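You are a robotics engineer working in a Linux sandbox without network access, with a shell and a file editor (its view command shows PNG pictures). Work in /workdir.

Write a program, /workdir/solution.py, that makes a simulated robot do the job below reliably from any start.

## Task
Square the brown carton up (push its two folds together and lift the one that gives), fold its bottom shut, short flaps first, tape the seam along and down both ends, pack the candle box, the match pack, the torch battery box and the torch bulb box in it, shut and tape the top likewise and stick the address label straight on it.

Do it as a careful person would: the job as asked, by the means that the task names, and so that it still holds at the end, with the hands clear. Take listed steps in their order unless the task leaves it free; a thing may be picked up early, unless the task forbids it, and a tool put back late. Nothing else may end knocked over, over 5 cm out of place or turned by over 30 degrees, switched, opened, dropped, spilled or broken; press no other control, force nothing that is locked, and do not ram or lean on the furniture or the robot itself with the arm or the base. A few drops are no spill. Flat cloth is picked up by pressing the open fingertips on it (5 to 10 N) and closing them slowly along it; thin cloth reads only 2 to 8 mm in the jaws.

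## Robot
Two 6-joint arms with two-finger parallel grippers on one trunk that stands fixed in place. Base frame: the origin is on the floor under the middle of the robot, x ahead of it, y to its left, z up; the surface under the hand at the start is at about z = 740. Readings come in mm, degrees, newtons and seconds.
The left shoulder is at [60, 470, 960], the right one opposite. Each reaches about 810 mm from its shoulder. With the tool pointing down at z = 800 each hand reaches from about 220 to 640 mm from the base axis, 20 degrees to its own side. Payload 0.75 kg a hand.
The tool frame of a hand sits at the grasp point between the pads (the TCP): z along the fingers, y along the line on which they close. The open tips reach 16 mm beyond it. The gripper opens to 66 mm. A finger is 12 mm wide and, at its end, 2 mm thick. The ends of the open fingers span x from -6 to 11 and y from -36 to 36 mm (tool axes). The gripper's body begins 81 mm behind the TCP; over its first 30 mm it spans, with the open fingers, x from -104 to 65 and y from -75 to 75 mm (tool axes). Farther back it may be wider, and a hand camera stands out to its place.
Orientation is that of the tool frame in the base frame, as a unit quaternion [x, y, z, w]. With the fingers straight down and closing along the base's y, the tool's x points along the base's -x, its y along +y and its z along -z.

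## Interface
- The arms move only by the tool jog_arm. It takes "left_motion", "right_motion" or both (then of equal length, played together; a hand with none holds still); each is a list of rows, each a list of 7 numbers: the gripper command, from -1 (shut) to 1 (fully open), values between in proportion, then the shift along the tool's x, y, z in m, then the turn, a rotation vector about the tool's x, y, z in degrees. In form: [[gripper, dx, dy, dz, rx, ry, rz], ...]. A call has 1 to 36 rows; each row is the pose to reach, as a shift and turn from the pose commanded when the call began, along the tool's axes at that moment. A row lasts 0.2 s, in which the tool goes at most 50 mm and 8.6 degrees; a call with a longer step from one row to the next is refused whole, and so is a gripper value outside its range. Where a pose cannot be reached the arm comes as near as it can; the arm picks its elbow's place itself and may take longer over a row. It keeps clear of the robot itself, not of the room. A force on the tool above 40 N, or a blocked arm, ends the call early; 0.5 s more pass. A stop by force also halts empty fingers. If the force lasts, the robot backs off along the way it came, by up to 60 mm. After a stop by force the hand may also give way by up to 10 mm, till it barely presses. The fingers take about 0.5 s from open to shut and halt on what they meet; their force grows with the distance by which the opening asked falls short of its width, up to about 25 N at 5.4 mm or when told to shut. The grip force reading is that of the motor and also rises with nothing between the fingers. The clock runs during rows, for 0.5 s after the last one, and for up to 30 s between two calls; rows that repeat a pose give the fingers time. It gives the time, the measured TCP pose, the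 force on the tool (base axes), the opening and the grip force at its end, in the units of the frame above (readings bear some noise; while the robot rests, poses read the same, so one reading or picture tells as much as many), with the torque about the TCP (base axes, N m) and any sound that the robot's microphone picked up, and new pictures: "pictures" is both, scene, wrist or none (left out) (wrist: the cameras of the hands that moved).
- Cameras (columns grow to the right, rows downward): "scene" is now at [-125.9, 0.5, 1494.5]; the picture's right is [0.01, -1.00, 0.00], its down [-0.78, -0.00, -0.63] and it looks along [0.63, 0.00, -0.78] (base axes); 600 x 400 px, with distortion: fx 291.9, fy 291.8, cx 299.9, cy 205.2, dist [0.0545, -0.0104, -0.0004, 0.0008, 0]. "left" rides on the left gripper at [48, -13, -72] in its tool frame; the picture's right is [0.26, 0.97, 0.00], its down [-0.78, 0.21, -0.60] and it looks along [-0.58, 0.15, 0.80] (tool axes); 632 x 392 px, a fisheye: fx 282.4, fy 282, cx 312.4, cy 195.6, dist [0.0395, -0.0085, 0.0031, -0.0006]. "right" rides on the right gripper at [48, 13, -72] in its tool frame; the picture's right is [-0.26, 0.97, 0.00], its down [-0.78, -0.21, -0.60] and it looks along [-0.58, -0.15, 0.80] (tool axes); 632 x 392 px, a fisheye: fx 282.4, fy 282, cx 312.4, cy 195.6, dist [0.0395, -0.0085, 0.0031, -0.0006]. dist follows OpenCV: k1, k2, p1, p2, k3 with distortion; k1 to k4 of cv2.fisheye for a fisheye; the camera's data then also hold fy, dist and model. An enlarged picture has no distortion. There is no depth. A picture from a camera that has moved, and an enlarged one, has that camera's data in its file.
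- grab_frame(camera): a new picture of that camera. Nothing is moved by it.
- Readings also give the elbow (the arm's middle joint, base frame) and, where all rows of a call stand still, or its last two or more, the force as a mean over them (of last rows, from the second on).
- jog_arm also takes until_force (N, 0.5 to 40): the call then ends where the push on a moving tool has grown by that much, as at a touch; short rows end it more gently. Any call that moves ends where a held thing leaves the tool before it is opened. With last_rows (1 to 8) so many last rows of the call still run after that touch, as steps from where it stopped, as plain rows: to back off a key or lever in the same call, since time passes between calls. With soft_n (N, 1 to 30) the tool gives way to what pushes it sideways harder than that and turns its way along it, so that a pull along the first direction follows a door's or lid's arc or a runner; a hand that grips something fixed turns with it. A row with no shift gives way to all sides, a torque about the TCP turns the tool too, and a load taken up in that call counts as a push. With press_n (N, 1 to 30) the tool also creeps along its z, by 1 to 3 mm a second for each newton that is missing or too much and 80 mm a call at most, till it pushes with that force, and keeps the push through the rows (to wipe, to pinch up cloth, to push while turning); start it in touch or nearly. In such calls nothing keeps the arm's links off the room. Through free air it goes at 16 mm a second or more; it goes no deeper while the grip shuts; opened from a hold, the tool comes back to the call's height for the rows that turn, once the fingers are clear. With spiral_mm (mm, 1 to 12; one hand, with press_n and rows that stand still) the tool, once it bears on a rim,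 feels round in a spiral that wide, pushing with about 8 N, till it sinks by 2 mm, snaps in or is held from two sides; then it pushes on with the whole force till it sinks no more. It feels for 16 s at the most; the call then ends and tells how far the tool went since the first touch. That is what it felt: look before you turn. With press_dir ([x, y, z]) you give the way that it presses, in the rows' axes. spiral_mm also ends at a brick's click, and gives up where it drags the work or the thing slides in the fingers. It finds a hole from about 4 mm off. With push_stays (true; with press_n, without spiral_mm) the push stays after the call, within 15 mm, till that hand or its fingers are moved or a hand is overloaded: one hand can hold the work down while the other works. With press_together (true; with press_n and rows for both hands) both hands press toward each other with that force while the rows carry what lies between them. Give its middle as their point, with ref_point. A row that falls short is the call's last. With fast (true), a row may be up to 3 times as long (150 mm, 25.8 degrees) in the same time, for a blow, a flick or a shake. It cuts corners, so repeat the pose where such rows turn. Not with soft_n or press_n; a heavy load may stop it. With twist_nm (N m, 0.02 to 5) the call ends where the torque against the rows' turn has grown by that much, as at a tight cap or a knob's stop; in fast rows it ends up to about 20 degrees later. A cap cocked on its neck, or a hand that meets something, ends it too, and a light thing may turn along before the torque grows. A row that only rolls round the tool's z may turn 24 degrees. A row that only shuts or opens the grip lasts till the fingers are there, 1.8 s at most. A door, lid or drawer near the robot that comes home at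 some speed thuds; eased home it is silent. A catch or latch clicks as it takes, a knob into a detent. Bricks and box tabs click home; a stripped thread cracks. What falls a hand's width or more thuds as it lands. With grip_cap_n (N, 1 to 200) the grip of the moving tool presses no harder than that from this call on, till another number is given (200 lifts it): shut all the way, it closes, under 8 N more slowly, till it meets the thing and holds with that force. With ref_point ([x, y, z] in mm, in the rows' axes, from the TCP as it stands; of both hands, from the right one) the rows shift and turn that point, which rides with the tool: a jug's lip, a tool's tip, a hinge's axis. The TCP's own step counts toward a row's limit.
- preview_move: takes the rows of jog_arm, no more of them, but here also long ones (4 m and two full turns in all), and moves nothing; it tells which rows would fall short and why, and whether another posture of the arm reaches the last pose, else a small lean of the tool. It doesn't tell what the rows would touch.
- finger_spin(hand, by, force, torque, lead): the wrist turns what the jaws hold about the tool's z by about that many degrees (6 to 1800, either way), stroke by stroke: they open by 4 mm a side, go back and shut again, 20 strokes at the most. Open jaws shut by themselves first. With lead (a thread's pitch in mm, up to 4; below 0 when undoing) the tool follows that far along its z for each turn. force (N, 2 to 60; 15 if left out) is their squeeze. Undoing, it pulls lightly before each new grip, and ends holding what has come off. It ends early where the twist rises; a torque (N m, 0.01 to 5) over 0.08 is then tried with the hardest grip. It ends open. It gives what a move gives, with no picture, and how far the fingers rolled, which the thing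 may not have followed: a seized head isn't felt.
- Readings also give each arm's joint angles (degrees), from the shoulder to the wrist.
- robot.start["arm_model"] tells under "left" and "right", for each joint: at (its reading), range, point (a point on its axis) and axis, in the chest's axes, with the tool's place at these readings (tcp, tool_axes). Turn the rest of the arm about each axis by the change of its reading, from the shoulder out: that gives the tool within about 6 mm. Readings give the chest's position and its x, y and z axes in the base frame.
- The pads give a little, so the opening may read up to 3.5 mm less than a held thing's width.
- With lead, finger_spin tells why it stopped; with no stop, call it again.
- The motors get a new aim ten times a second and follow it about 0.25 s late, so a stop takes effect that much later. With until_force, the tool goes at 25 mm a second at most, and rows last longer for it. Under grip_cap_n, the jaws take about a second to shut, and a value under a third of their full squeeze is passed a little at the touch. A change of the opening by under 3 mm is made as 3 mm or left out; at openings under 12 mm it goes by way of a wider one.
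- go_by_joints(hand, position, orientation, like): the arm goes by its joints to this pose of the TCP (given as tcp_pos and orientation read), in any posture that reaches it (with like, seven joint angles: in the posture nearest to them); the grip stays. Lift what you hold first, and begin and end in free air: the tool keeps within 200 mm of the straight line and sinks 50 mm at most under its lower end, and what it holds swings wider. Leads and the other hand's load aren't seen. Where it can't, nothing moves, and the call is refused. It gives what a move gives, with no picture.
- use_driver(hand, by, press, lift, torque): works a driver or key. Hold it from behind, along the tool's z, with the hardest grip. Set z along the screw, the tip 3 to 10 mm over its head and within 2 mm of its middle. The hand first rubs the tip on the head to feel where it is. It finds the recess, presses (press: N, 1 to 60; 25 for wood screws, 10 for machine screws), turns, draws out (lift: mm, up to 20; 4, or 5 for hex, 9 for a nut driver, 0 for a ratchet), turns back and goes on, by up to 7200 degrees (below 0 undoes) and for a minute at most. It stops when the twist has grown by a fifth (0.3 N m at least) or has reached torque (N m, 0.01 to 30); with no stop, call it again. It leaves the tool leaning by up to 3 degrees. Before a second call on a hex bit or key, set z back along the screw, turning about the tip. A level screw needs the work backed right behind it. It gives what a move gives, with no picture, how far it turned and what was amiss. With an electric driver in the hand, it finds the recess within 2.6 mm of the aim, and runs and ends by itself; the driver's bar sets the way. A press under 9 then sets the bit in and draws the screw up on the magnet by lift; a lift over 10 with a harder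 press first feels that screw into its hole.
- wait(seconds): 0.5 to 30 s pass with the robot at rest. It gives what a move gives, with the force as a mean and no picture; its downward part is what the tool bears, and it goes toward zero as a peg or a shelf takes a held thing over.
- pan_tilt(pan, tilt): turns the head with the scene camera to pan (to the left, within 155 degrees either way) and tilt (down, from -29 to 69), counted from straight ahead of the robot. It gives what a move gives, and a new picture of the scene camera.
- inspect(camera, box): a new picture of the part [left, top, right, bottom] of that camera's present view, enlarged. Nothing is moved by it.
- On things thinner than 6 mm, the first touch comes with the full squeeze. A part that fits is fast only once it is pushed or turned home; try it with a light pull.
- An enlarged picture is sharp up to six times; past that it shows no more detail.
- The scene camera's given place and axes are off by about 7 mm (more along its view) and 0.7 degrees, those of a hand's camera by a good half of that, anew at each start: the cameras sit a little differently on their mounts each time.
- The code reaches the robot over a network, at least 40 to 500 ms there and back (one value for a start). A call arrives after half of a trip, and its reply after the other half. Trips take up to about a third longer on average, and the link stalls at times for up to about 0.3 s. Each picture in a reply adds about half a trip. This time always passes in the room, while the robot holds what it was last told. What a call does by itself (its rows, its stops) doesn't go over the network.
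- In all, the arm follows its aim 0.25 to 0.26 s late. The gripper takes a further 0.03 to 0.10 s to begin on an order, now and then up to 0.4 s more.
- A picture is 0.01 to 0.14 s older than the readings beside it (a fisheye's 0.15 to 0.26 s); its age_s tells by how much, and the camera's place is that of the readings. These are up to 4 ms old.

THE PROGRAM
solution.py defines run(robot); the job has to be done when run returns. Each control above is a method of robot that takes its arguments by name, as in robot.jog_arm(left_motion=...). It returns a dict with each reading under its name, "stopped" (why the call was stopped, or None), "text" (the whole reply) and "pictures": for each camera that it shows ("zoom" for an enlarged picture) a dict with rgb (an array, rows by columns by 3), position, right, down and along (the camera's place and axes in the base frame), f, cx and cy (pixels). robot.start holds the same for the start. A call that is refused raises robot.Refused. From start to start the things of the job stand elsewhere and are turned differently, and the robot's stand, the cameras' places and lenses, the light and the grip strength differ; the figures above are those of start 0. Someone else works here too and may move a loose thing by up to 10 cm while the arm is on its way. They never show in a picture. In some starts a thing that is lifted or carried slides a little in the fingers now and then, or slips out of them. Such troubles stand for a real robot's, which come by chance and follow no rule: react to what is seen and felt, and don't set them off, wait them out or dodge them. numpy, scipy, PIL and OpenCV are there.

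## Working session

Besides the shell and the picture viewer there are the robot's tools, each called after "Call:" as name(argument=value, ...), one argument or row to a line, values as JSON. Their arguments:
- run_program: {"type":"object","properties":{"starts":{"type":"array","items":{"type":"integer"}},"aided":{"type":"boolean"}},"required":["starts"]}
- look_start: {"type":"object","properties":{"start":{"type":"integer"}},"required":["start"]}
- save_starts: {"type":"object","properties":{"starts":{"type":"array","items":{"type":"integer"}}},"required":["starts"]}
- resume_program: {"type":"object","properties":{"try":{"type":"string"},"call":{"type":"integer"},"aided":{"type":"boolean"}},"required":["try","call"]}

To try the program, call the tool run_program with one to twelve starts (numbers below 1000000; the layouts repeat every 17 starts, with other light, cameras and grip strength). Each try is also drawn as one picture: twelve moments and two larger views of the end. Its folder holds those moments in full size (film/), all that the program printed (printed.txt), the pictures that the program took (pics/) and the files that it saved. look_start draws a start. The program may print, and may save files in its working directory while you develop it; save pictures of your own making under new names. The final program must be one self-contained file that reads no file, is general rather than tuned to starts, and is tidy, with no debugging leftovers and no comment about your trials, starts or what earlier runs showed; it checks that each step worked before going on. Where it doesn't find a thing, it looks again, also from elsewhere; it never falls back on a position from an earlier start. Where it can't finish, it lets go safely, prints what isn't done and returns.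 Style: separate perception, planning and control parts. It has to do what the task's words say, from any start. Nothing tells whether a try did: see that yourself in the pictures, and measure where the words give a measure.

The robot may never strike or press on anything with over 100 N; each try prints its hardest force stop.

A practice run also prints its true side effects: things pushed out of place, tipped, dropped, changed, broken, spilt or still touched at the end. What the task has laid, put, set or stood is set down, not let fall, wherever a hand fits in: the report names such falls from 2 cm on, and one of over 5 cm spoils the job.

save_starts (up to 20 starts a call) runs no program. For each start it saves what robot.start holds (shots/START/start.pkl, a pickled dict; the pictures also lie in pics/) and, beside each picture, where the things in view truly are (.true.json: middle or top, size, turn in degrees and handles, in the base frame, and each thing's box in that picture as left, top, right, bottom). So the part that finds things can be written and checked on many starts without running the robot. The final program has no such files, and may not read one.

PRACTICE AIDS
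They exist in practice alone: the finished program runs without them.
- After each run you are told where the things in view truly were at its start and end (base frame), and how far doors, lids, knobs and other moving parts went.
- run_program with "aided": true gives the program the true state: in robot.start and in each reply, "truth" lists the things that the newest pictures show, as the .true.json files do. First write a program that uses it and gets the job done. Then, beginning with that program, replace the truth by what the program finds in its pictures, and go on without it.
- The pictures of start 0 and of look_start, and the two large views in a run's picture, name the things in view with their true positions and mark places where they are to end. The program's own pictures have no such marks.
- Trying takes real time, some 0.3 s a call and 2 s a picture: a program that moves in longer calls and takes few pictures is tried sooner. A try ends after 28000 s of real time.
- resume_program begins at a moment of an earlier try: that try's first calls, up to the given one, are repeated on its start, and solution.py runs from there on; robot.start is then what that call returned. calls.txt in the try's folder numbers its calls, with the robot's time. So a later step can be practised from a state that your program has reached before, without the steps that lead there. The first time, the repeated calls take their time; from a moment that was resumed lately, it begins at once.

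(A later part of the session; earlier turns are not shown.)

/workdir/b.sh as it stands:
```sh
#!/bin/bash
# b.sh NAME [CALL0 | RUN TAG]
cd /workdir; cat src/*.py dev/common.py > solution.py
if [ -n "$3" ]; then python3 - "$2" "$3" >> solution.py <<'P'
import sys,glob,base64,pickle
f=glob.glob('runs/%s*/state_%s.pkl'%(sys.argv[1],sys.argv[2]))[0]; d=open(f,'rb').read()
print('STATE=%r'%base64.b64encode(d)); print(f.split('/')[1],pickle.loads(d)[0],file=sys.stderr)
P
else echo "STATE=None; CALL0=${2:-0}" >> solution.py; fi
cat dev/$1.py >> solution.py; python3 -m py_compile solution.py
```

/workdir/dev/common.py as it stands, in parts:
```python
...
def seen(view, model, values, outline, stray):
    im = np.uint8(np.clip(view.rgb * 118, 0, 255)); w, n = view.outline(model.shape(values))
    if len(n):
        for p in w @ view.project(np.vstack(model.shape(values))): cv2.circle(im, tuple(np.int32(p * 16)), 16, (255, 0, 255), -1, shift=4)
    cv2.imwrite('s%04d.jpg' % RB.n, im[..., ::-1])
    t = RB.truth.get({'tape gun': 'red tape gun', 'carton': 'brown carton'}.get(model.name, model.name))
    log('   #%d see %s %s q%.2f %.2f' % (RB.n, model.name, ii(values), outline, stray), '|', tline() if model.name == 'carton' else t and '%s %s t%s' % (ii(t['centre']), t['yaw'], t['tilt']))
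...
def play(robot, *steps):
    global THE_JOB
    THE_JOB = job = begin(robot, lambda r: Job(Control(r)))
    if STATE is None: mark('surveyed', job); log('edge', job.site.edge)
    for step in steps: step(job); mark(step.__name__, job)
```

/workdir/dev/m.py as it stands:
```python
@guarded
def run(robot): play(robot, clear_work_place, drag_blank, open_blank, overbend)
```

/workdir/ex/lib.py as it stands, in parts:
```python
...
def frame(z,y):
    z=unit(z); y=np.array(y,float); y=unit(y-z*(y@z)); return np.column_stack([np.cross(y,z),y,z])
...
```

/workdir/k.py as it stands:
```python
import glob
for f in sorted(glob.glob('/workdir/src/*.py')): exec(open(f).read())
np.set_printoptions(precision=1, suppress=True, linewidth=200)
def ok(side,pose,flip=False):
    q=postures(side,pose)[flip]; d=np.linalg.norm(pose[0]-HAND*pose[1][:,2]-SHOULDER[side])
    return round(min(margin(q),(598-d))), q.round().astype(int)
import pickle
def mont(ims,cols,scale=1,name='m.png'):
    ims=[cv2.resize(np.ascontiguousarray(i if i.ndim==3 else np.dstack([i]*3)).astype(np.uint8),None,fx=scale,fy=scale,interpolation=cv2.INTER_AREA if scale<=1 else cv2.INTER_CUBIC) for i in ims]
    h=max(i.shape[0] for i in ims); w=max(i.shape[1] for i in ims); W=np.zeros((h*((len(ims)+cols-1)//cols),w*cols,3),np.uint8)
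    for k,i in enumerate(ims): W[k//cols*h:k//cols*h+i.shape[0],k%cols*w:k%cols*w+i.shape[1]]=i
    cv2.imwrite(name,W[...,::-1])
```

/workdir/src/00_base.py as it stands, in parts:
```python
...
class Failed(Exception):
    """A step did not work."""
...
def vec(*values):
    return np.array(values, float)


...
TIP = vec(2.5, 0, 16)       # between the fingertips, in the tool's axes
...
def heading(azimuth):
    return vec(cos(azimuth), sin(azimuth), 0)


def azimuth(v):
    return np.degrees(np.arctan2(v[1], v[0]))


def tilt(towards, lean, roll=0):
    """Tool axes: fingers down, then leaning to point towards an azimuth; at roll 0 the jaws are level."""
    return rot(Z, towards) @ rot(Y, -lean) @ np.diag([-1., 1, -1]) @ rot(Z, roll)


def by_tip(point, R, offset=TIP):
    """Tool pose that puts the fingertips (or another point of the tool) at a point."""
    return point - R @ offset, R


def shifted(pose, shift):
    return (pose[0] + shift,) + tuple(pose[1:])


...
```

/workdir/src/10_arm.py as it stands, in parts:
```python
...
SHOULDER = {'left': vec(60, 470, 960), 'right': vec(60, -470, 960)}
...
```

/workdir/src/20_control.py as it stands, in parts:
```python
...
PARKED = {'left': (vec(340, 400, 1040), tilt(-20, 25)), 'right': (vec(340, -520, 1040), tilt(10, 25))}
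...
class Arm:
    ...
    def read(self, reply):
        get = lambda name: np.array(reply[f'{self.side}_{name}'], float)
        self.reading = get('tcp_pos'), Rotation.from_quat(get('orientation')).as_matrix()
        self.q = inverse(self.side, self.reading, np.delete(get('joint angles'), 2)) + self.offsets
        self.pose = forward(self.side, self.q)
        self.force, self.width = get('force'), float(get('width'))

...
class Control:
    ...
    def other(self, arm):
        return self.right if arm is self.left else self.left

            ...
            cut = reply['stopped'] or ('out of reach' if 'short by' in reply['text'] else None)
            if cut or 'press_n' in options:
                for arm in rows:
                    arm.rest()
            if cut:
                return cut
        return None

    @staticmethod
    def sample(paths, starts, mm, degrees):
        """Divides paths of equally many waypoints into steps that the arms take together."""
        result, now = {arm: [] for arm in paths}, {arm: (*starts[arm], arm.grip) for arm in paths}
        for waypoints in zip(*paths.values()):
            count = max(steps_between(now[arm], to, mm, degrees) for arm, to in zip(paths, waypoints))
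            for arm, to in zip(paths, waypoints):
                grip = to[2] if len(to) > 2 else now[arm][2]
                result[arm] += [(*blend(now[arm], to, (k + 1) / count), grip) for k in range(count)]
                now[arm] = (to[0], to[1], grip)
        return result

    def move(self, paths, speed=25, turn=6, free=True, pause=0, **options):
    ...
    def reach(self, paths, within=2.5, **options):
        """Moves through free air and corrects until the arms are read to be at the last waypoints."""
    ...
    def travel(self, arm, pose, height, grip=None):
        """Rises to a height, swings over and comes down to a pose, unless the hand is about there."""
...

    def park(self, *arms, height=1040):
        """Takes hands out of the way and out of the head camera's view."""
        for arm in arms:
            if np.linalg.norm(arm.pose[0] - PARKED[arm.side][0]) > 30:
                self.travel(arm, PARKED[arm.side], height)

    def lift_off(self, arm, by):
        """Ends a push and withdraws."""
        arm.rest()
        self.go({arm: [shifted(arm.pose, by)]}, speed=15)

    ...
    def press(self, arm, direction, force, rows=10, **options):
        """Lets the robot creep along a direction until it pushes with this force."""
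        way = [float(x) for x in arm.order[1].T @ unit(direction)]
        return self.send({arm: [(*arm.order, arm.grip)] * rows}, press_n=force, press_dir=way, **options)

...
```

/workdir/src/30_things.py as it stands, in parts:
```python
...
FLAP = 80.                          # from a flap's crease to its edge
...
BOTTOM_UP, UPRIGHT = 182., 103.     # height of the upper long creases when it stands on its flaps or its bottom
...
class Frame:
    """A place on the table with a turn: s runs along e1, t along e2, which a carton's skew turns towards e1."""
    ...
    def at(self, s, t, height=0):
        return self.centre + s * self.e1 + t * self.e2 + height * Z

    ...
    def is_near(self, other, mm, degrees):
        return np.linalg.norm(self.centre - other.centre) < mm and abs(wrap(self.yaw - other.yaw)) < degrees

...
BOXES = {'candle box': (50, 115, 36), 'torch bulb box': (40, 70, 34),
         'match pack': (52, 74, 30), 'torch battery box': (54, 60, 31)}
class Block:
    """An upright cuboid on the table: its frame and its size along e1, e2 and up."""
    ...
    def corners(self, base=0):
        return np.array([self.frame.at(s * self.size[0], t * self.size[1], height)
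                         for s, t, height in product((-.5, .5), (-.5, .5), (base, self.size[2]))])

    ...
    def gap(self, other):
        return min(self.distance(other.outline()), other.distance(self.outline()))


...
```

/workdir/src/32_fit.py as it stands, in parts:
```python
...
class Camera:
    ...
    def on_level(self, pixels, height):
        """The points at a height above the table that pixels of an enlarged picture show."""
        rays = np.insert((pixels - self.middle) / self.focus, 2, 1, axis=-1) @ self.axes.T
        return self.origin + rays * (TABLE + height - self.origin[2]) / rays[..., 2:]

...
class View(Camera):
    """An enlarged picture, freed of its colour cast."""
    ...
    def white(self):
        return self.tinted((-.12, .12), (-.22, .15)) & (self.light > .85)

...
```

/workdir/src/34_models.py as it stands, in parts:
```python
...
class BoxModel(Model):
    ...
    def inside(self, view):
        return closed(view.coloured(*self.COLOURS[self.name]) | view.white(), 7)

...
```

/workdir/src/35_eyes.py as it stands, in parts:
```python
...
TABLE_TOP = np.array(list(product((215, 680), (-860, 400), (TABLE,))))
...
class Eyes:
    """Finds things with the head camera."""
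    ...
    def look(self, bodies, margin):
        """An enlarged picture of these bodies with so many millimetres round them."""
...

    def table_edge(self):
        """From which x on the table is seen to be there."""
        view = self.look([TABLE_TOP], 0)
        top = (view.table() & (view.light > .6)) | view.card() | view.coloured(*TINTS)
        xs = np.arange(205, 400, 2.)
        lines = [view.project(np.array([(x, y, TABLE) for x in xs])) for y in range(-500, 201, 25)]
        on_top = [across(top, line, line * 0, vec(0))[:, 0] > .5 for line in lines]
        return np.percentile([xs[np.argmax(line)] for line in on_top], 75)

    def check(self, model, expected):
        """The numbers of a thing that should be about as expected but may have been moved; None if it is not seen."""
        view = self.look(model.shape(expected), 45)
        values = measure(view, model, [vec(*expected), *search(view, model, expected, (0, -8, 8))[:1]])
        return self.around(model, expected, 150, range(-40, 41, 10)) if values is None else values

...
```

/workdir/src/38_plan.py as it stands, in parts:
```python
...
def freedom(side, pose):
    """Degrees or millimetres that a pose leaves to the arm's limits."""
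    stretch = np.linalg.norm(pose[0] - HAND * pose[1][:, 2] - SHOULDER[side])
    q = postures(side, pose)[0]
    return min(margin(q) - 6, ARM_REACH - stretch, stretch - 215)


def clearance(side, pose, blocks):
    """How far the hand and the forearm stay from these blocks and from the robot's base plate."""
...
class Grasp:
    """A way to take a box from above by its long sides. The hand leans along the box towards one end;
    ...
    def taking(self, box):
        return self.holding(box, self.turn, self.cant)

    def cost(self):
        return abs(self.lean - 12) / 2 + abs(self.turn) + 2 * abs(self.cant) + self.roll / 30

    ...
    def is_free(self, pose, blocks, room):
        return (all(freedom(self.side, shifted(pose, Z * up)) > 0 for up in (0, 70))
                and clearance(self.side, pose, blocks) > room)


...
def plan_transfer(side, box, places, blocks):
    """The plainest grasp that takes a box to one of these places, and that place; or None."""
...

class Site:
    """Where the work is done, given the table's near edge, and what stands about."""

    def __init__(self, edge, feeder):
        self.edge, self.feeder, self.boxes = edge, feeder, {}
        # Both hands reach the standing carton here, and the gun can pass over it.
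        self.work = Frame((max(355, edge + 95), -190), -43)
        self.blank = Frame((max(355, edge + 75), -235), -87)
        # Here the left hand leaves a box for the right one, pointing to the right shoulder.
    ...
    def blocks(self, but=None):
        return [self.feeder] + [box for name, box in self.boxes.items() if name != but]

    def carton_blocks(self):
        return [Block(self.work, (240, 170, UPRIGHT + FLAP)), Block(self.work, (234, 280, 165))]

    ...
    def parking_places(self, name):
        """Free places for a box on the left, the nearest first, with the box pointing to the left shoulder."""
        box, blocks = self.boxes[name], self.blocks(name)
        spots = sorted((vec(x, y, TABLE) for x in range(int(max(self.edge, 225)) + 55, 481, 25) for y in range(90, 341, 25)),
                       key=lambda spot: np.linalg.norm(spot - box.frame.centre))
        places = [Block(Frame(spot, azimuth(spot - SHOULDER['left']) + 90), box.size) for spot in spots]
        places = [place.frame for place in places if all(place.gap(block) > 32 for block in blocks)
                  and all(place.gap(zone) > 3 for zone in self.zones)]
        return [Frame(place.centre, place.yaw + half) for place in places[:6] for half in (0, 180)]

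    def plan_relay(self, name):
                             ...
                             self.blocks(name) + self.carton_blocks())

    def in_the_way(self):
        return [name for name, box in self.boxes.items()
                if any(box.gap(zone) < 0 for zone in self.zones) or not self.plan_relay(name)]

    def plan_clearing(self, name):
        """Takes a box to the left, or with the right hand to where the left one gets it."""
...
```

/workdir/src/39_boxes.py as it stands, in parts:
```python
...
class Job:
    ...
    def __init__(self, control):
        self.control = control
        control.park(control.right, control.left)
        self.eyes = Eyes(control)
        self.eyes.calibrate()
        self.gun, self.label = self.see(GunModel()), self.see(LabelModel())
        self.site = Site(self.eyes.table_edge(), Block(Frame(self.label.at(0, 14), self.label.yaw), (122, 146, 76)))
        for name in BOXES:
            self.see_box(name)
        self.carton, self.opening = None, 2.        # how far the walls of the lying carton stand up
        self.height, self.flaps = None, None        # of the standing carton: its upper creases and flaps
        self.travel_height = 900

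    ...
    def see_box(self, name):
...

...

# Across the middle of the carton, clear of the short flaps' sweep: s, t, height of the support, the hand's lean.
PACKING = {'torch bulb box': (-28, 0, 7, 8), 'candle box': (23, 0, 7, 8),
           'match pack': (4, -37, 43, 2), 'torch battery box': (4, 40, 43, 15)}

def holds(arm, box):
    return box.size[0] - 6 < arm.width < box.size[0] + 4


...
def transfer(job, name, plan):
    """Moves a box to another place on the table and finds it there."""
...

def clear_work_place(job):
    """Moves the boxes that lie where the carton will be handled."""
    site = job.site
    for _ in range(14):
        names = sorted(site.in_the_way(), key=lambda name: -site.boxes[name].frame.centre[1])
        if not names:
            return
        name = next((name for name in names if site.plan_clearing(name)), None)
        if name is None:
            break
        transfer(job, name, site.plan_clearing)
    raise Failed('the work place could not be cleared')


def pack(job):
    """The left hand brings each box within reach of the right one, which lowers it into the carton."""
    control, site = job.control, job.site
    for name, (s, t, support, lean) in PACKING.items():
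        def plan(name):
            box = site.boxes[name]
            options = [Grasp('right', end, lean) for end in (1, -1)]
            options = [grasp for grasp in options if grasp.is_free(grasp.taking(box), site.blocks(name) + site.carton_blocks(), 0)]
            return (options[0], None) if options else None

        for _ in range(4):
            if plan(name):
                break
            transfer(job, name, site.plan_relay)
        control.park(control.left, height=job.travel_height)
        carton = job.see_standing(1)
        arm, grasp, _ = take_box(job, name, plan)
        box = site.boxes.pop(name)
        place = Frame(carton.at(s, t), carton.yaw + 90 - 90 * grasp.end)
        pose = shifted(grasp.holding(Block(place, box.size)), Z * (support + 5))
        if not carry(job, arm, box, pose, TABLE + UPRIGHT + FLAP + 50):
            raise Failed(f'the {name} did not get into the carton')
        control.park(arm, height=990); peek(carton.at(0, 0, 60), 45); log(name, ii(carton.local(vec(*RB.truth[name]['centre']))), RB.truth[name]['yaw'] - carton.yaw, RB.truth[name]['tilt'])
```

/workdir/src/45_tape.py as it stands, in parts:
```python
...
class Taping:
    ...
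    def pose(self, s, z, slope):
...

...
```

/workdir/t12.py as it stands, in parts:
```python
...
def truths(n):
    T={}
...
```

```bash
cd /workdir; head -12 runs/077*/log.txt | cut -c1-200; python3 - <<'P'
s=open('src/38_plan.py').read()
s=s.replace('''    def in_the_way(self):
        return [name for name, box in self.boxes.items()
                if any(box.gap(zone) < 0 for zone in self.zones) or not self.plan_relay(name)]
''','''    def in_the_way(self):
        """The boxes that lie in a zone; with none there, those that the standing carton would shut in."""
        return ([name for name, box in self.boxes.items() if any(box.gap(zone) < 0 for zone in self.zones)]
                or [name for name in self.boxes if not self.plan_relay(name)])
''').replace("place.gap(zone) > 3 for","place.gap(zone) > 9 for")
open('src/38_plan.py','w').write(s)
s=open('src/34_models.py').read()
s=s.replace("| view.white(), 7)","| view.white(), 13)")
open('src/34_models.py','w').write(s)
P
cat > t8.py <<'P'
exec(open('t12.py').read().split("if __name__")[0])
import time
rng=np.random.default_rng(0)
for n in range(17):
    T=truths(n); L=T['address label']; F=Frame(L['centre'],L['yaw']); t0=time.time()
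    site=Site({6:285,14:280,1:255,5:255,9:255}.get(n,222),Block(Frame(F.at(0,14),F.yaw),(122,146,76)))
    for k in BOXES:
        if k in T: site.boxes[k]=Block(Frame(T[k]['centre'],T[k]['yaw']),BOXES[k])
    o=[]
    for _ in range(9):
        names=sorted(site.in_the_way(),key=lambda k:-site.boxes[k].frame.centre[1])
        if not names: break
        k=next((k for k in names if site.plan_clearing(k)),None)
        if k is None: o.append('STUCK %s'%[(k,site.boxes[k].frame.centre[:2],site.boxes[k].frame.yaw) for k in names]); break
        g,pl=site.plan_clearing(k); site.boxes[k]=Block(pl,BOXES[k]); o.append('%s:%s%d/%d/%d>%d,%d'%(k.split()[-2][:4],g.side[0],g.lean,g.turn,g.cant,*pl.centre[:2]))
    for k in PACKING:
        if k not in site.boxes: continue
        p=site.plan_relay(k)
        if not p: o.append('NORELAY '+k); del site.boxes[k]; continue
        b=Block(p[1],BOXES[k]); del site.boxes[k]
        if not any(g.is_free(g.taking(b),site.blocks()+site.carton_blocks(),0) for g in [Grasp('right',e,PACKING[k][3]) for e in(1,-1)]): o.append('NORIGHT '+k)
    print(n,' '.join(o),'%.0fs'%(time.time()-t0))
P
python3 t8.py
```

```text
calibration 30 0.49 3.2 [ -0.2   0.8   0.5  -9.2   5.1 -23.1] [ 0.7  0.1  0.4 -1.6 -1.9  0.4] [ 0.3  0.2 -0.5 -1.3  0.9 -1.1]
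   #41 see tape gun (440,-628,-8) q0.52 0.03 | (442,-627,769) -6.0 t0
   #44 see address label (541,87,-95) q0.95 0.00 | (541,89,815) -95.0 t0
   #48 see candle box (290,44,-2) q1.00 0.00 | (289,45,758) -2.0 t0
   #51 see torch bulb box (465,218,-185) q1.00 0.07 | (463,220,757) -5.0 t0
   #55 see torch bulb box (464,219,-5) q1.00 0.06 | (463,220,757) -5.0 t0
   #59 see match pack (526,-60,-89) q0.83 0.03 | (525,-58,755) 92.0 t0
   #62 see torch battery box (398,56,-83) q0.99 0.01 | (397,58,755) -83.0 t0
== surveyed @62
edge 223.0
   #64 see torch bulb box (465,218,-5) q0.88 0.11 | (463,220,757) -5.0 t0
   #66 see torch bulb box (465,218,-5) q0.88 0.11 | (463,220,757) -5.0 t0
0 batt:l12/0/0>330,190 matc:l12/0/0>430,240 bulb:r12/0/0>268,84 bulb:l12/0/0>280,290 NORIGHT match pack 1s
1 cand:l12/0/0>385,340 STUCK [('match pack', array([483.,  26.]), -123.0)] NORELAY torch bulb box NORIGHT match pack 0s
2 cand:l12/0/0>305,240 bulb:r22/0/0>268,84 bulb:l12/0/0>330,340 NORIGHT match pack 1s
3 batt:l12/0/0>330,190 bulb:l12/0/0>430,240 cand:r32/0/0>268,84 cand:l12/0/0>305,340 NORIGHT match pack 1s
4 matc:l12/0/0>330,190 cand:l32/0/0>480,165 bulb:r12/0/0>268,84 bulb:l12/0/0>380,265 NORIGHT match pack 1s
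5 matc:l12/0/0>310,215 batt:l22/-11/0>460,215 cand:l12/0/0>360,315 bulb:r12/0/0>297,72 STUCK [('torch bulb box', array([297. ,  72.5]), np.float64(-23.599300049617398))] NORIGHT match pack 1s
6 matc:l12/0/0>365,190 bulb:l32/11/12>440,265 STUCK [('candle box', array([404., -17.]), 93.0)] NORELAY candle box NORIGHT match pack 1s
7 cand:l12/0/0>305,215 matc:r22/0/0>268,84 matc:l12/0/0>355,315 NORIGHT match pack 1s
8 batt:l12/0/0>280,265 matc:l12/0/0>480,265 cand:r22/0/-12>268,84 cand:l12/0/0>355,340 NORIGHT match pack 1s
9 matc:l12/0/0>335,215 cand:r12/0/0>297,72 cand:l12/0/0>435,265 bulb:r12/0/0>297,72 bulb:l12/0/0>310,340 NORIGHT match pack 1s
10 cand:l12/0/0>355,290 NORIGHT match pack 0s
11 matc:l12/0/0>380,315 cand:r12/0/0>268,84 STUCK [('candle box', array([268. ,  84.3]), np.float64(-20.56999209210356)), ('torch bulb box', array([577., -56.]), 115.0)] NORELAY torch bulb box NORIGHT match pack 1s
12 batt:l12/0/0>330,190 NORIGHT match pack 0s
13 batt:l12/0/0>380,165 matc:l12/0/0>280,215 bulb:r42/22/-12>268,84 bulb:l12/0/0>330,290 cand:l32/0/0>480,215 NORIGHT match pack 1s
14 matc:l12/0/0>335,240 cand:r12/0/0>322,60 cand:l12/0/0>435,290 bulb:r42/22/0>322,60 STUCK [('torch bulb box', array([322. ,  60.9]), np.float64(133.73218284506055))] NORIGHT match pack 1s
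15 bulb:l12/0/0>280,215 NORIGHT match pack 0s
16 cand:l12/0/0>455,90 matc:l12/0/0>330,190 NORIGHT match pack 0s
```

```bash
cd /workdir; python3 - <<'P'
s=open('src/35_eyes.py').read()
a=s.index('    def table_edge('); b=s.index('    def check(')
s=s[:a]+'''    def table_top(self):
        """The outline of the table, as far as it is seen."""
        view = self.look([TABLE_TOP], 0)
        top = cv2.morphologyEx(np.uint8(view.table() & (view.light > .6)), cv2.MORPH_OPEN, np.ones((5, 5)))
        _, parts, sizes, _ = cv2.connectedComponentsWithStats(top)
        large = (sizes[parts, cv2.CC_STAT_AREA] > top.sum() / 10) & (top > 0)
        return np.float32(view.on_level(cv2.convexHull(cv2.findNonZero(np.uint8(large)))[:, 0], 0)[:, :2])

'''+s[b:]
open('src/35_eyes.py','w').write(s)
s=open('src/38_plan.py').read()
a=s.index('class Site:')
s=s[:a]+'''def dragging(side, box):
    """The pose in which the shut fingertips rest on a box."""
    top = box.frame.at(0, 0, box.size[2])
    return by_tip(top, tilt(azimuth(top - SHOULDER[side]), 42))


# Across the middle of the carton, clear of the short flaps' sweep: s, t, height of the support, the hand's lean.
PACKING = {'torch bulb box': (-28, 0, 7, 8), 'candle box': (23, 0, 7, 8),
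           'match pack': (4, -35, 43, 2), 'torch battery box': (4, 41, 43, 15)}
LOWER_LAYER = 'torch bulb box', 'candle box'


class Site:
    """Where on the table the work is done, and what stands about."""

    def __init__(self, table, feeder):
        self.table, self.feeder, self.boxes = table, feeder, {}
        edge = next((x for x in range(200, 340) if self.on_table([(x, -300), (x, 80)], 0)), None)
        if edge is None:
            raise Failed('the table is out of reach')
        # Both hands reach the standing carton here, and the gun can pass over it.
        self.work = Frame((max(355, edge + 95), -190), -43)
        self.blank = Frame((max(355, edge + 75), -235), -87)
        # Here the left hand leaves a box for the right one, pointing to the right shoulder.
        x = max(268, edge + 42)
        relay = vec(x, SHOULDER['right'][1] + np.sqrt(584 ** 2 - (x - SHOULDER['right'][0]) ** 2), 0)
        self.relay = Frame(relay, azimuth(relay - SHOULDER['right']) - 90)
        self.relay_zone = Block(self.relay, (110, 135, 200))
        self.zones = [self.relay_zone, Block(Frame((self.work.centre[0] + 10, -190), 0), (420, 380, 200))]

    def on_table(self, points, margin):
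        return all(cv2.pointPolygonTest(self.table, (float(p[0]), float(p[1])), True) > margin for p in points)

    def blocks(self, *but):
        return [self.feeder] + [box for name, box in self.boxes.items() if name not in but]

    def carton_blocks(self):
        return [Block(self.work, (240, 170, UPRIGHT + FLAP)), Block(self.work, (234, 280, 165))]

    def at_relay(self):
        return [name for name, box in self.boxes.items() if np.linalg.norm(box.frame.centre - self.relay.centre) < 15]

    def relay_places(self, turns):
        return [Frame(self.relay.centre, self.relay.yaw + turn + half) for turn in turns for half in (0, 180)]

    def parking_places(self, name):
        """Free places for a box on the left, the farthest left first, with the box about in line with the left arm."""
        box, blocks, places = self.boxes[name], self.blocks(name), []
        for y, x, turn in product(range(380, 59, -20), range(260, 561, 20), (0, -30, 30, 60, 90)):
            place = Block(Frame((x, y), azimuth(vec(x, y, 0) - SHOULDER['left']) + 90 + turn), box.size)
            if (self.on_table(place.corners(), 12) and all(place.gap(zone) > 9 for zone in self.zones)
                    and all(place.gap(block) > 27 for block in blocks)):
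                places += [place.frame, Frame((x, y), place.frame.yaw + 180)]
                if len(places) > 24:
                    break
        return places

    def plan_relay(self, name):
        return plan_transfer('left', self.boxes[name], self.relay_places((0, -10, 10)),
                             self.blocks(name, *self.at_relay()) + self.carton_blocks())

    def in_the_way(self):
        """The boxes that lie in a zone or that the standing carton would shut in; one may wait at the relay."""
        waiting = self.at_relay()
        names = [name for name, box in self.boxes.items()
                 if name not in waiting and any(box.gap(zone) < 0 for zone in self.zones)]
        names = names or [name for name in self.boxes if not self.plan_relay(name)]
        return names + [name for name in waiting if names or name not in LOWER_LAYER]

    def plan_clearing(self, name):
        """Takes a box to the left, or with the right hand to where the left one gets it."""
        box, blocks = self.boxes[name], self.blocks(name)
        plans = [(plan_transfer('left', box, self.parking_places(name), blocks), 0)]
        if not self.at_relay() and all(self.relay_zone.gap(block) > 0 for block in blocks):
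            plans.append((plan_transfer('right', box, self.relay_places((0, -20, 20, -45, 45, 90)), blocks), 20))
        plans = [(plan[0].cost() + detour, index, plan) for index, (plan, detour) in enumerate(plans) if plan]
        return min(plans)[2] if plans else None

    def plan_drag(self, name):
        """For a box that no hand can take: the side whose hand can slide it nearer, and the shift; or None."""
        box, blocks = self.boxes[name], self.blocks(name)
        for length, turn, side in product((90, 60, 35), (0, -20, 20, -40, 40, -60, 60), SHOULDER):
            shift = heading(azimuth(SHOULDER[side] - box.frame.centre) + turn) * length
            way = [Block(Frame(box.frame.centre + shift * k, box.frame.yaw), box.size) for k in np.linspace(0, 1, 7)]
            if all(freedom(side, shifted(dragging(side, step), Z * 30)) > 0 and clearance(side, dragging(side, step), blocks) > 5
                   and all(step.gap(block) >= min(10, box.gap(block)) for block in blocks) for step in way):
                return side, shift
        return None
'''
open('src/38_plan.py','w').write(s)
s=open('src/39_boxes.py').read()
a=s.index('# Across the middle'); b=s.index('def holds(')
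s=s[:a].rstrip()+'\n\n\n'+s[b:]
s=s.replace('table_edge()','table_top()')
a=s.index('def clear_work_place'); b=s.index('def pack(')
s=s[:a]+'''def drag_box(job, name):
    """Slides a box under the fingertips to where a hand may take it."""
    control, (side, shift) = job.control, job.site.plan_drag(name)
    arm, box = getattr(control, side), job.site.boxes[name]
    control.park(control.other(arm))
    control.travel(arm, shifted(dragging(side, box), Z * 30), job.travel_height, -1)
    if job.see_box(name).frame.is_near(box.frame, 10, 20) and not control.is_parked(arm):
        control.reach({arm: [shifted(dragging(side, box), Z * 10)]})
        control.press(arm, -Z, 3)
        arm.push = Z * -4, TIP
        control.shift(arm, shift, speed=8, free=False)
        control.lift_off(arm, Z * 80)
        job.site.boxes[name] = Block(Frame(box.frame.centre + shift, box.frame.yaw), box.size)
        job.see_box(name)


def move_aside(job, names):
    """Moves one of these boxes, if one can be moved."""
    site = job.site
    for name in names:
        if site.plan_clearing(name):
            return transfer(job, name, site.plan_clearing)
    for name in names:
        if name not in site.at_relay() and site.plan_drag(name):
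            return drag_box(job, name)
    raise Failed(f'the {names[0]} cannot be moved out of the way')


def clear_work_place(job):
    """Moves the boxes that lie where the carton will be handled."""
    for _ in range(14):
        names = job.site.in_the_way()
        if not names:
            return job.control.park(job.control.right, job.control.left)
        move_aside(job, sorted(names, key=lambda name: -job.site.boxes[name].frame.centre[1]))
    raise Failed('the work place could not be cleared')


'''+s[b:]
open('src/39_boxes.py','w').write(s)
s=open('src/20_control.py').read()
s=s.replace('''    def park(self''','''    @staticmethod
    def is_parked(arm):
        return np.linalg.norm(arm.pose[0] - PARKED[arm.side][0]) < 30

    def park(self''').replace("            if np.linalg.norm(arm.pose[0] - PARKED[arm.side][0]) > 30:","            if not self.is_parked(arm):")
open('src/20_control.py','w').write(s)
P
sed -i "s/log('edge', job.site.edge)/log('work', job.site.work.centre, job.site.table.min(0), job.site.table.max(0))/" dev/common.py
cat > t8.py <<'P'
exec(open('t12.py').read().split("if __name__")[0])
import time,sys
rng=np.random.default_rng(int(sys.argv[1]) if len(sys.argv)>1 else 0)
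def table(n):
    c=dict(pickle.load(open('shots/%d/start.pkl'%n,'rb'))['pictures']['scene']); K=np.array([[c['f'],0,c['cx']],[0,c['f'],c['cy']],[0,0,1]]); c['rgb']=cv2.undistort(c['rgb'],K,c.pop('dist'))
    e=object.__new__(Eyes); e.white=np.ones(3); e.turn=lambda *a:0; e.look=lambda *a:View(c,np.zeros(6),e.white); Eyes.__init__(e,None); return e.table_top()
for n in range(17):
    T=truths(n); L=T['address label']; F=Frame(L['centre'],L['yaw']); t0=time.time()
    site=Site(table(n),Block(Frame(F.at(0,14),F.yaw),(122,146,76)))
    for k in BOXES:
        if k in T: site.boxes[k]=Block(Frame(T[k]['centre']+rng.normal(0,2,3),T[k]['yaw']),BOXES[k])
    o=['%d %d'%(site.work.centre[0],max(y for y in range(600) if site.on_table([(400,y)],0)))]
    for _ in range(12):
        names=sorted(site.in_the_way(),key=lambda k:-site.boxes[k].frame.centre[1])
        if not names: break
        k=next((k for k in names if site.plan_clearing(k)),None)
        if k is None:
            k=next((k for k in names if k not in site.at_relay() and site.plan_drag(k)),None)
            if k is None: o.append('STUCK %s'%[(k,site.boxes[k].frame.centre[:2],round(site.boxes[k].frame.yaw)) for k in names]); break
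            sd,sh=site.plan_drag(k); site.boxes[k].frame.centre+=sh; o.append('DRAG %s %s%s'%(k.split()[-2][:4],sd[0],sh[:2])); continue
        g,pl=site.plan_clearing(k); site.boxes[k]=Block(pl,BOXES[k]); o.append('%s:%s%d/%d/%d>%d,%d'%(k.split()[-2][:4],g.side[0],g.lean,g.turn,g.cant,*pl.centre[:2]))
    for k in sorted(PACKING,key=lambda k:k not in site.at_relay()):
        if k not in site.boxes: continue
        p=site.plan_relay(k)
        if not p: o.append('NORELAY '+k); del site.boxes[k]; continue
        b=Block(p[1],BOXES[k]); del site.boxes[k]
        if not any(g.is_free(g.taking(b),site.blocks()+site.carton_blocks(),0) for g in [Grasp('right',e,PACKING[k][3]) for e in(1,-1)]): o.append('NORIGHT '+k)
    print(n,' '.join(o),'%.0fs'%(time.time()-t0))
P
python3 t8.py
```

```text
0 355 321 batt:l12/0/0>360,280 matc:l12/0/0>460,280 bulb:r12/0/0>269,75 1s
1 355 435 matc:l12/0/0>300,380 cand:l12/0/0>440,380 STUCK [('torch bulb box', array([571.5,  67.9]), 169)] NORELAY torch bulb box 2s
2 364 444 batt:l12/0/0>320,380 cand:l12/0/0>460,380 bulb:r22/0/0>311,57 2s
3 355 345 bulb:l12/0/0>300,300 cand:r32/0/0>287,68 cand:l12/0/0>440,300 STUCK [('match pack', array([439.7, 114.6]), 179)] NORELAY match pack 1s
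4 355 268 matc:l12/0/0>320,220 cand:l32/0/0>460,220 bulb:r12/0/0>295,64 1s
5 355 374 matc:l12/0/0>280,320 cand:l12/0/0>420,320 bulb:r12/0/0>268,75 1s
6 384 398 matc:l12/0/0>360,340 bulb:l42/0/0>460,340 cand:l12/0/0>540,320 NORIGHT torch battery box 1s
7 355 371 cand:l12/0/0>320,320 matc:r22/0/0>273,73 matc:l12/0/0>460,320 1s
8 355 321 batt:l12/0/0>300,260 matc:l12/0/0>460,260 cand:r22/0/-12>277,72 2s
9 355 331 matc:l12/0/0>320,280 cand:r12/0/0>298,63 cand:l12/0/0>460,280 bulb:r12/0/0>298,63 1s
10 355 449 cand:l12/0/0>320,380 0s
11 355 373 matc:l12/0/0>280,320 cand:l12/0/0>420,320 bulb:r32/0/0>268,75 1s
12 355 494 0s
13 355 336 batt:l12/0/0>280,280 matc:l12/0/0>400,280 bulb:r42/32/-12>268,75 bulb:l12/0/0>520,300 cand:l32/0/0>520,220 2s
14 383 345 matc:l12/0/0>340,300 cand:r12/0/0>330,47 cand:l12/0/0>480,300 bulb:r42/32/0>330,47 NORIGHT torch battery box 2s
15 355 474 bulb:l12/0/0>420,380 0s
16 355 419 cand:l12/0/0>420,360 matc:l12/0/0>540,360 1s
```

```bash
cd /workdir && ls && wc -l src/*.py dev/*.py && cat s.sh v.sh && cat dev/common.py
```

```text
__pycache__
b.sh
dev
dry.py
dry_mocks.py
ex
k.py
kin.py
lay.py
m.png
m0.png
m1.png
mk.sh
mont.py
pics
plot.py
runs
s.sh
shots
solution.py
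src
start0
t1.py
t10.py
t11.py
t12.py
t13.py
t14.py
t15.py
t16.py
t17.py
t18.py
t19.py
t2.py
t20.py
t3.py
t4.py
t5.py
t6.py
t7.py
t8.py
t9.py
v.sh
   76 src/00_base.py
   62 src/10_arm.py
  227 src/20_control.py
   76 src/30_things.py
  158 src/32_fit.py
   58 src/33_calibrate.py
  128 src/34_models.py
   96 src/35_eyes.py
  157 src/38_plan.py
  173 src/39_boxes.py
  125 src/40_square.py
   16 src/42_flaps.py
   85 src/45_tape.py
   19 src/50_gun.py
   50 src/55_flip.py
   19 dev/a1.py
   24 dev/a2.py
   14 dev/a3.py
   33 dev/c1.py
  100 dev/common.py
   19 dev/d1.py
    2 dev/m.py
 1717 total
#!/bin/bash
# s.sh "step,step" [RUN TAG]
cd /workdir; printf '@guarded\ndef run(robot): play(robot, %s)\n' "$1" > dev/m.py; ./b.sh m $2 $3
#!/bin/bash
# [R=run] [N= W=] v.sh COLS SCALE K [SKIP]: log + montage of the last K own pictures of the last run
cd /workdir; d=$(ls -d runs/${R}* | tail -1); cut -c1-${W:-190} $d/log.txt | tail -${N:-60}
[ -n "$1" ] && python3 - $1 $2 $(ls $d/s*.jpg | head -n -${4:-0} | tail -$3) <<'E'
import sys,cv2
exec(open('k.py').read())
mont([cv2.putText(cv2.imread(f),f[-8:-4],(4,24),0,.8,(0,255,255),2)[...,::-1] for f in sys.argv[3:]],int(sys.argv[1]),float(sys.argv[2]))
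E

# ---- development aids
import pickle, base64
np.set_printoptions(precision=1, suppress=True, linewidth=200)
def ii(v): return '(' + ','.join('%d' % round(x) for x in v) + ')'
class Counted:
    def __init__(s, robot, n): s.r = robot; s.n = n; s.start = robot.start; s.Refused = robot.Refused; s.truth = {}; s.scene = None; s.note(robot.start)
    def note(s, r):
        s.reply = r
        if r.get('truth'): s.truth = {t['name'].replace('brown carton ', ''): t for t in r['truth']}
    def __getattr__(s, name):
        def f(**k):
            r = getattr(s.r, name)(**k); s.note(r)
            s.n += 1
            if r.get('stopped') or 'short by' in r['text']: log('  !#%d' % s.n, str(r.get('stopped'))[:110], [l[:140] for l in r['text'].split('\n') if 'short by' in l])
            if r.get('sound'): log('  SOUND #%d' % s.n, r['sound'])
            if 'pan_tilt' == name: s.scene = r['pictures']['scene']
            return r
        return f
LOG = open('log.txt', 'w')
def log(*a, **k): print(*a, **k, file=LOG, flush=True)
def begin(robot, make):
    global RB
    if STATE is None:
        RB = Counted(robot, CALL0); return make(RB)
    n, job = pickle.loads(base64.b64decode(STATE)); RB = Counted(robot, n)
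    return restore(job)
def restore(d):
    if isinstance(d, tuple) and len(d) == 3 and d[0] == 'OBJ':
        if d[2] is None: return MADE[d[1][1]]
        o = object.__new__(globals()[d[1][0]]); MADE[d[1][1]] = o; o.__dict__.update({k: restore(v) for k, v in d[2].items()}); return o
    if isinstance(d, str) and d == 'ROBOT': return RB
    if isinstance(d, dict): return {k: restore(v) for k, v in d.items()}
    if isinstance(d, list): return [restore(v) for v in d]
    return d
MADE = {}
def flat(o, seen):
    if isinstance(o, Counted): return 'ROBOT'
    if type(o).__name__ in globals() and hasattr(o, '__dict__') and not callable(o):
        key = (type(o).__name__, id(o))
        if key in seen: return ('OBJ', key, None)
        seen.add(key); return ('OBJ', key, {k: flat(v, seen) for k, v in o.__dict__.items()})
    if isinstance(o, dict): return {k: flat(v, seen) for k, v in o.items()}
    if isinstance(o, list): return [flat(v, seen) for v in o]
    return o
def mark(tag, job):
    pickle.dump((RB.n, flat(job, set())), open('state_%s.pkl' % tag, 'wb')); log('== %s @%d' % (tag, RB.n))
def tline():
    o = []
    for n, t in sorted(RB.truth.items()):
        if 'moves' in t:
            if t['now'] != 0: o.append('%s=%d' % (''.join(x[0] for x in n.split()), t['now']))
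        elif n == 'brown carton' or 'gun' in n: o.append('%s %s y%d t%s' % (n.split()[-1], ii(t['centre']), t.get('yaw'), t.get('tilt')))
    return '; '.join(o)
def peek(p, half=55, tag=''):
    if RB.scene is None: RB.scene = RB.grab_frame(camera='scene')['pictures']['scene']
    c = RB.scene; d = np.array(p, float) - c['position']
    u = c['cx'] + c['f'] * (d @ c['right']) / (d @ c['along']); v = c['cy'] + c['f'] * (d @ c['down']) / (d @ c['along'])
    u = min(max(u, half * 1.5), 600 - half * 1.5); v = min(max(v, half), 400 - half)
    RB.inspect(camera='scene', box=[int(x) for x in (u - half * 1.5, v - half, u + half * 1.5, v + half)]); log('   [%s]' % tag, tline())
def arms(tag, *a):
    log('#%d %s' % (RB.n, tag), ' | '.join('%s p%s e%s F%s w%.1f' % (x.side[0], ii(x.pose[0]), ii(x.error()), ii(x.force), x.width) for x in a))
def guarded(f):
    def run(robot):
        try: f(robot)
        except Exception:
            import traceback; log(traceback.format_exc()[-700:])
    return run
def side_look(c, target, at, az):
    d = unit(target - at); lean = 90 + np.degrees(np.arcsin(d[2])) - 17
    R = tilt(azimuth(d) + az, lean); return at - R @ vec(48, -13, -72), R
def wpeek(side, p, half=50):
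    a = getattr(CTL, side); R = a.pose[1]; sg = 1 if side == 'left' else -1
    o = a.pose[0] + R @ vec(48, -13 * sg, -72); r = R @ vec(.26 * sg, .97, 0); dn = R @ vec(-.78, .21 * sg, -.6); al = R @ vec(-.58, .15 * sg, .8)
    d = unit(p - o); th = np.arccos(d @ al); k = 282 * th / np.sin(th); u = 312 + k * (d @ r); v = 196 + k * (d @ dn)
    u = min(max(u, half * 1.5), 632 - half * 1.5); v = min(max(v, half), 392 - half)
    RB.inspect(camera=side, box=[int(x) for x in (u - half * 1.5, v - half, u + half * 1.5, v + half)])
def tcarton():
    t = RB.truth['brown carton']; return t
def tframe():
    RB.grab_frame(camera='scene'); t = RB.truth['brown carton']; i = RB.truth.get('inside')
    return Frame(vec(*t['centre']) + 82 * heading(t['yaw'] + 90), t['yaw'])
def tnow():
    RB.grab_frame(camera='scene'); t = RB.truth['brown carton']; i = RB.truth.get('inside', {}); return '%s y%d t%d in %s' % (ii(t['centre']), t['yaw'], t['tilt'], ii(i.get('top', [0])))
SEEN = [0]
def seen(view, model, values, outline, stray):
    im = np.uint8(np.clip(view.rgb * 118, 0, 255)); w, n = view.outline(model.shape(values))
    if len(n):
        for p in w @ view.project(np.vstack(model.shape(values))): cv2.circle(im, tuple(np.int32(p * 16)), 16, (255, 0, 255), -1, shift=4)
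    cv2.imwrite('s%04d.jpg' % RB.n, im[..., ::-1])
    t = RB.truth.get({'tape gun': 'red tape gun', 'carton': 'brown carton'}.get(model.name, model.name))
    log('   #%d see %s %s q%.2f %.2f' % (RB.n, model.name, ii(values), outline, stray), '|', tline() if model.name == 'carton' else t and '%s %s t%s' % (ii(t['centre']), t['yaw'], t['tilt']))
def peek(p, half=55, tag=''):
    v = JOB().eyes.look([np.array([p])], half * 2.9); cv2.imwrite('s%04d.jpg' % RB.n, np.uint8(np.clip(v.rgb * 118, 0, 255))[..., ::-1]); log('   #%d [%s]' % (RB.n, tag), tline())
def JOB(): return THE_JOB
def play(robot, *steps):
    global THE_JOB
    THE_JOB = job = begin(robot, lambda r: Job(Control(r)))
    if STATE is None: mark('surveyed', job); log('work', job.site.work.centre, job.site.table.min(0), job.site.table.max(0))
    for step in steps: step(job); mark(step.__name__, job)
```

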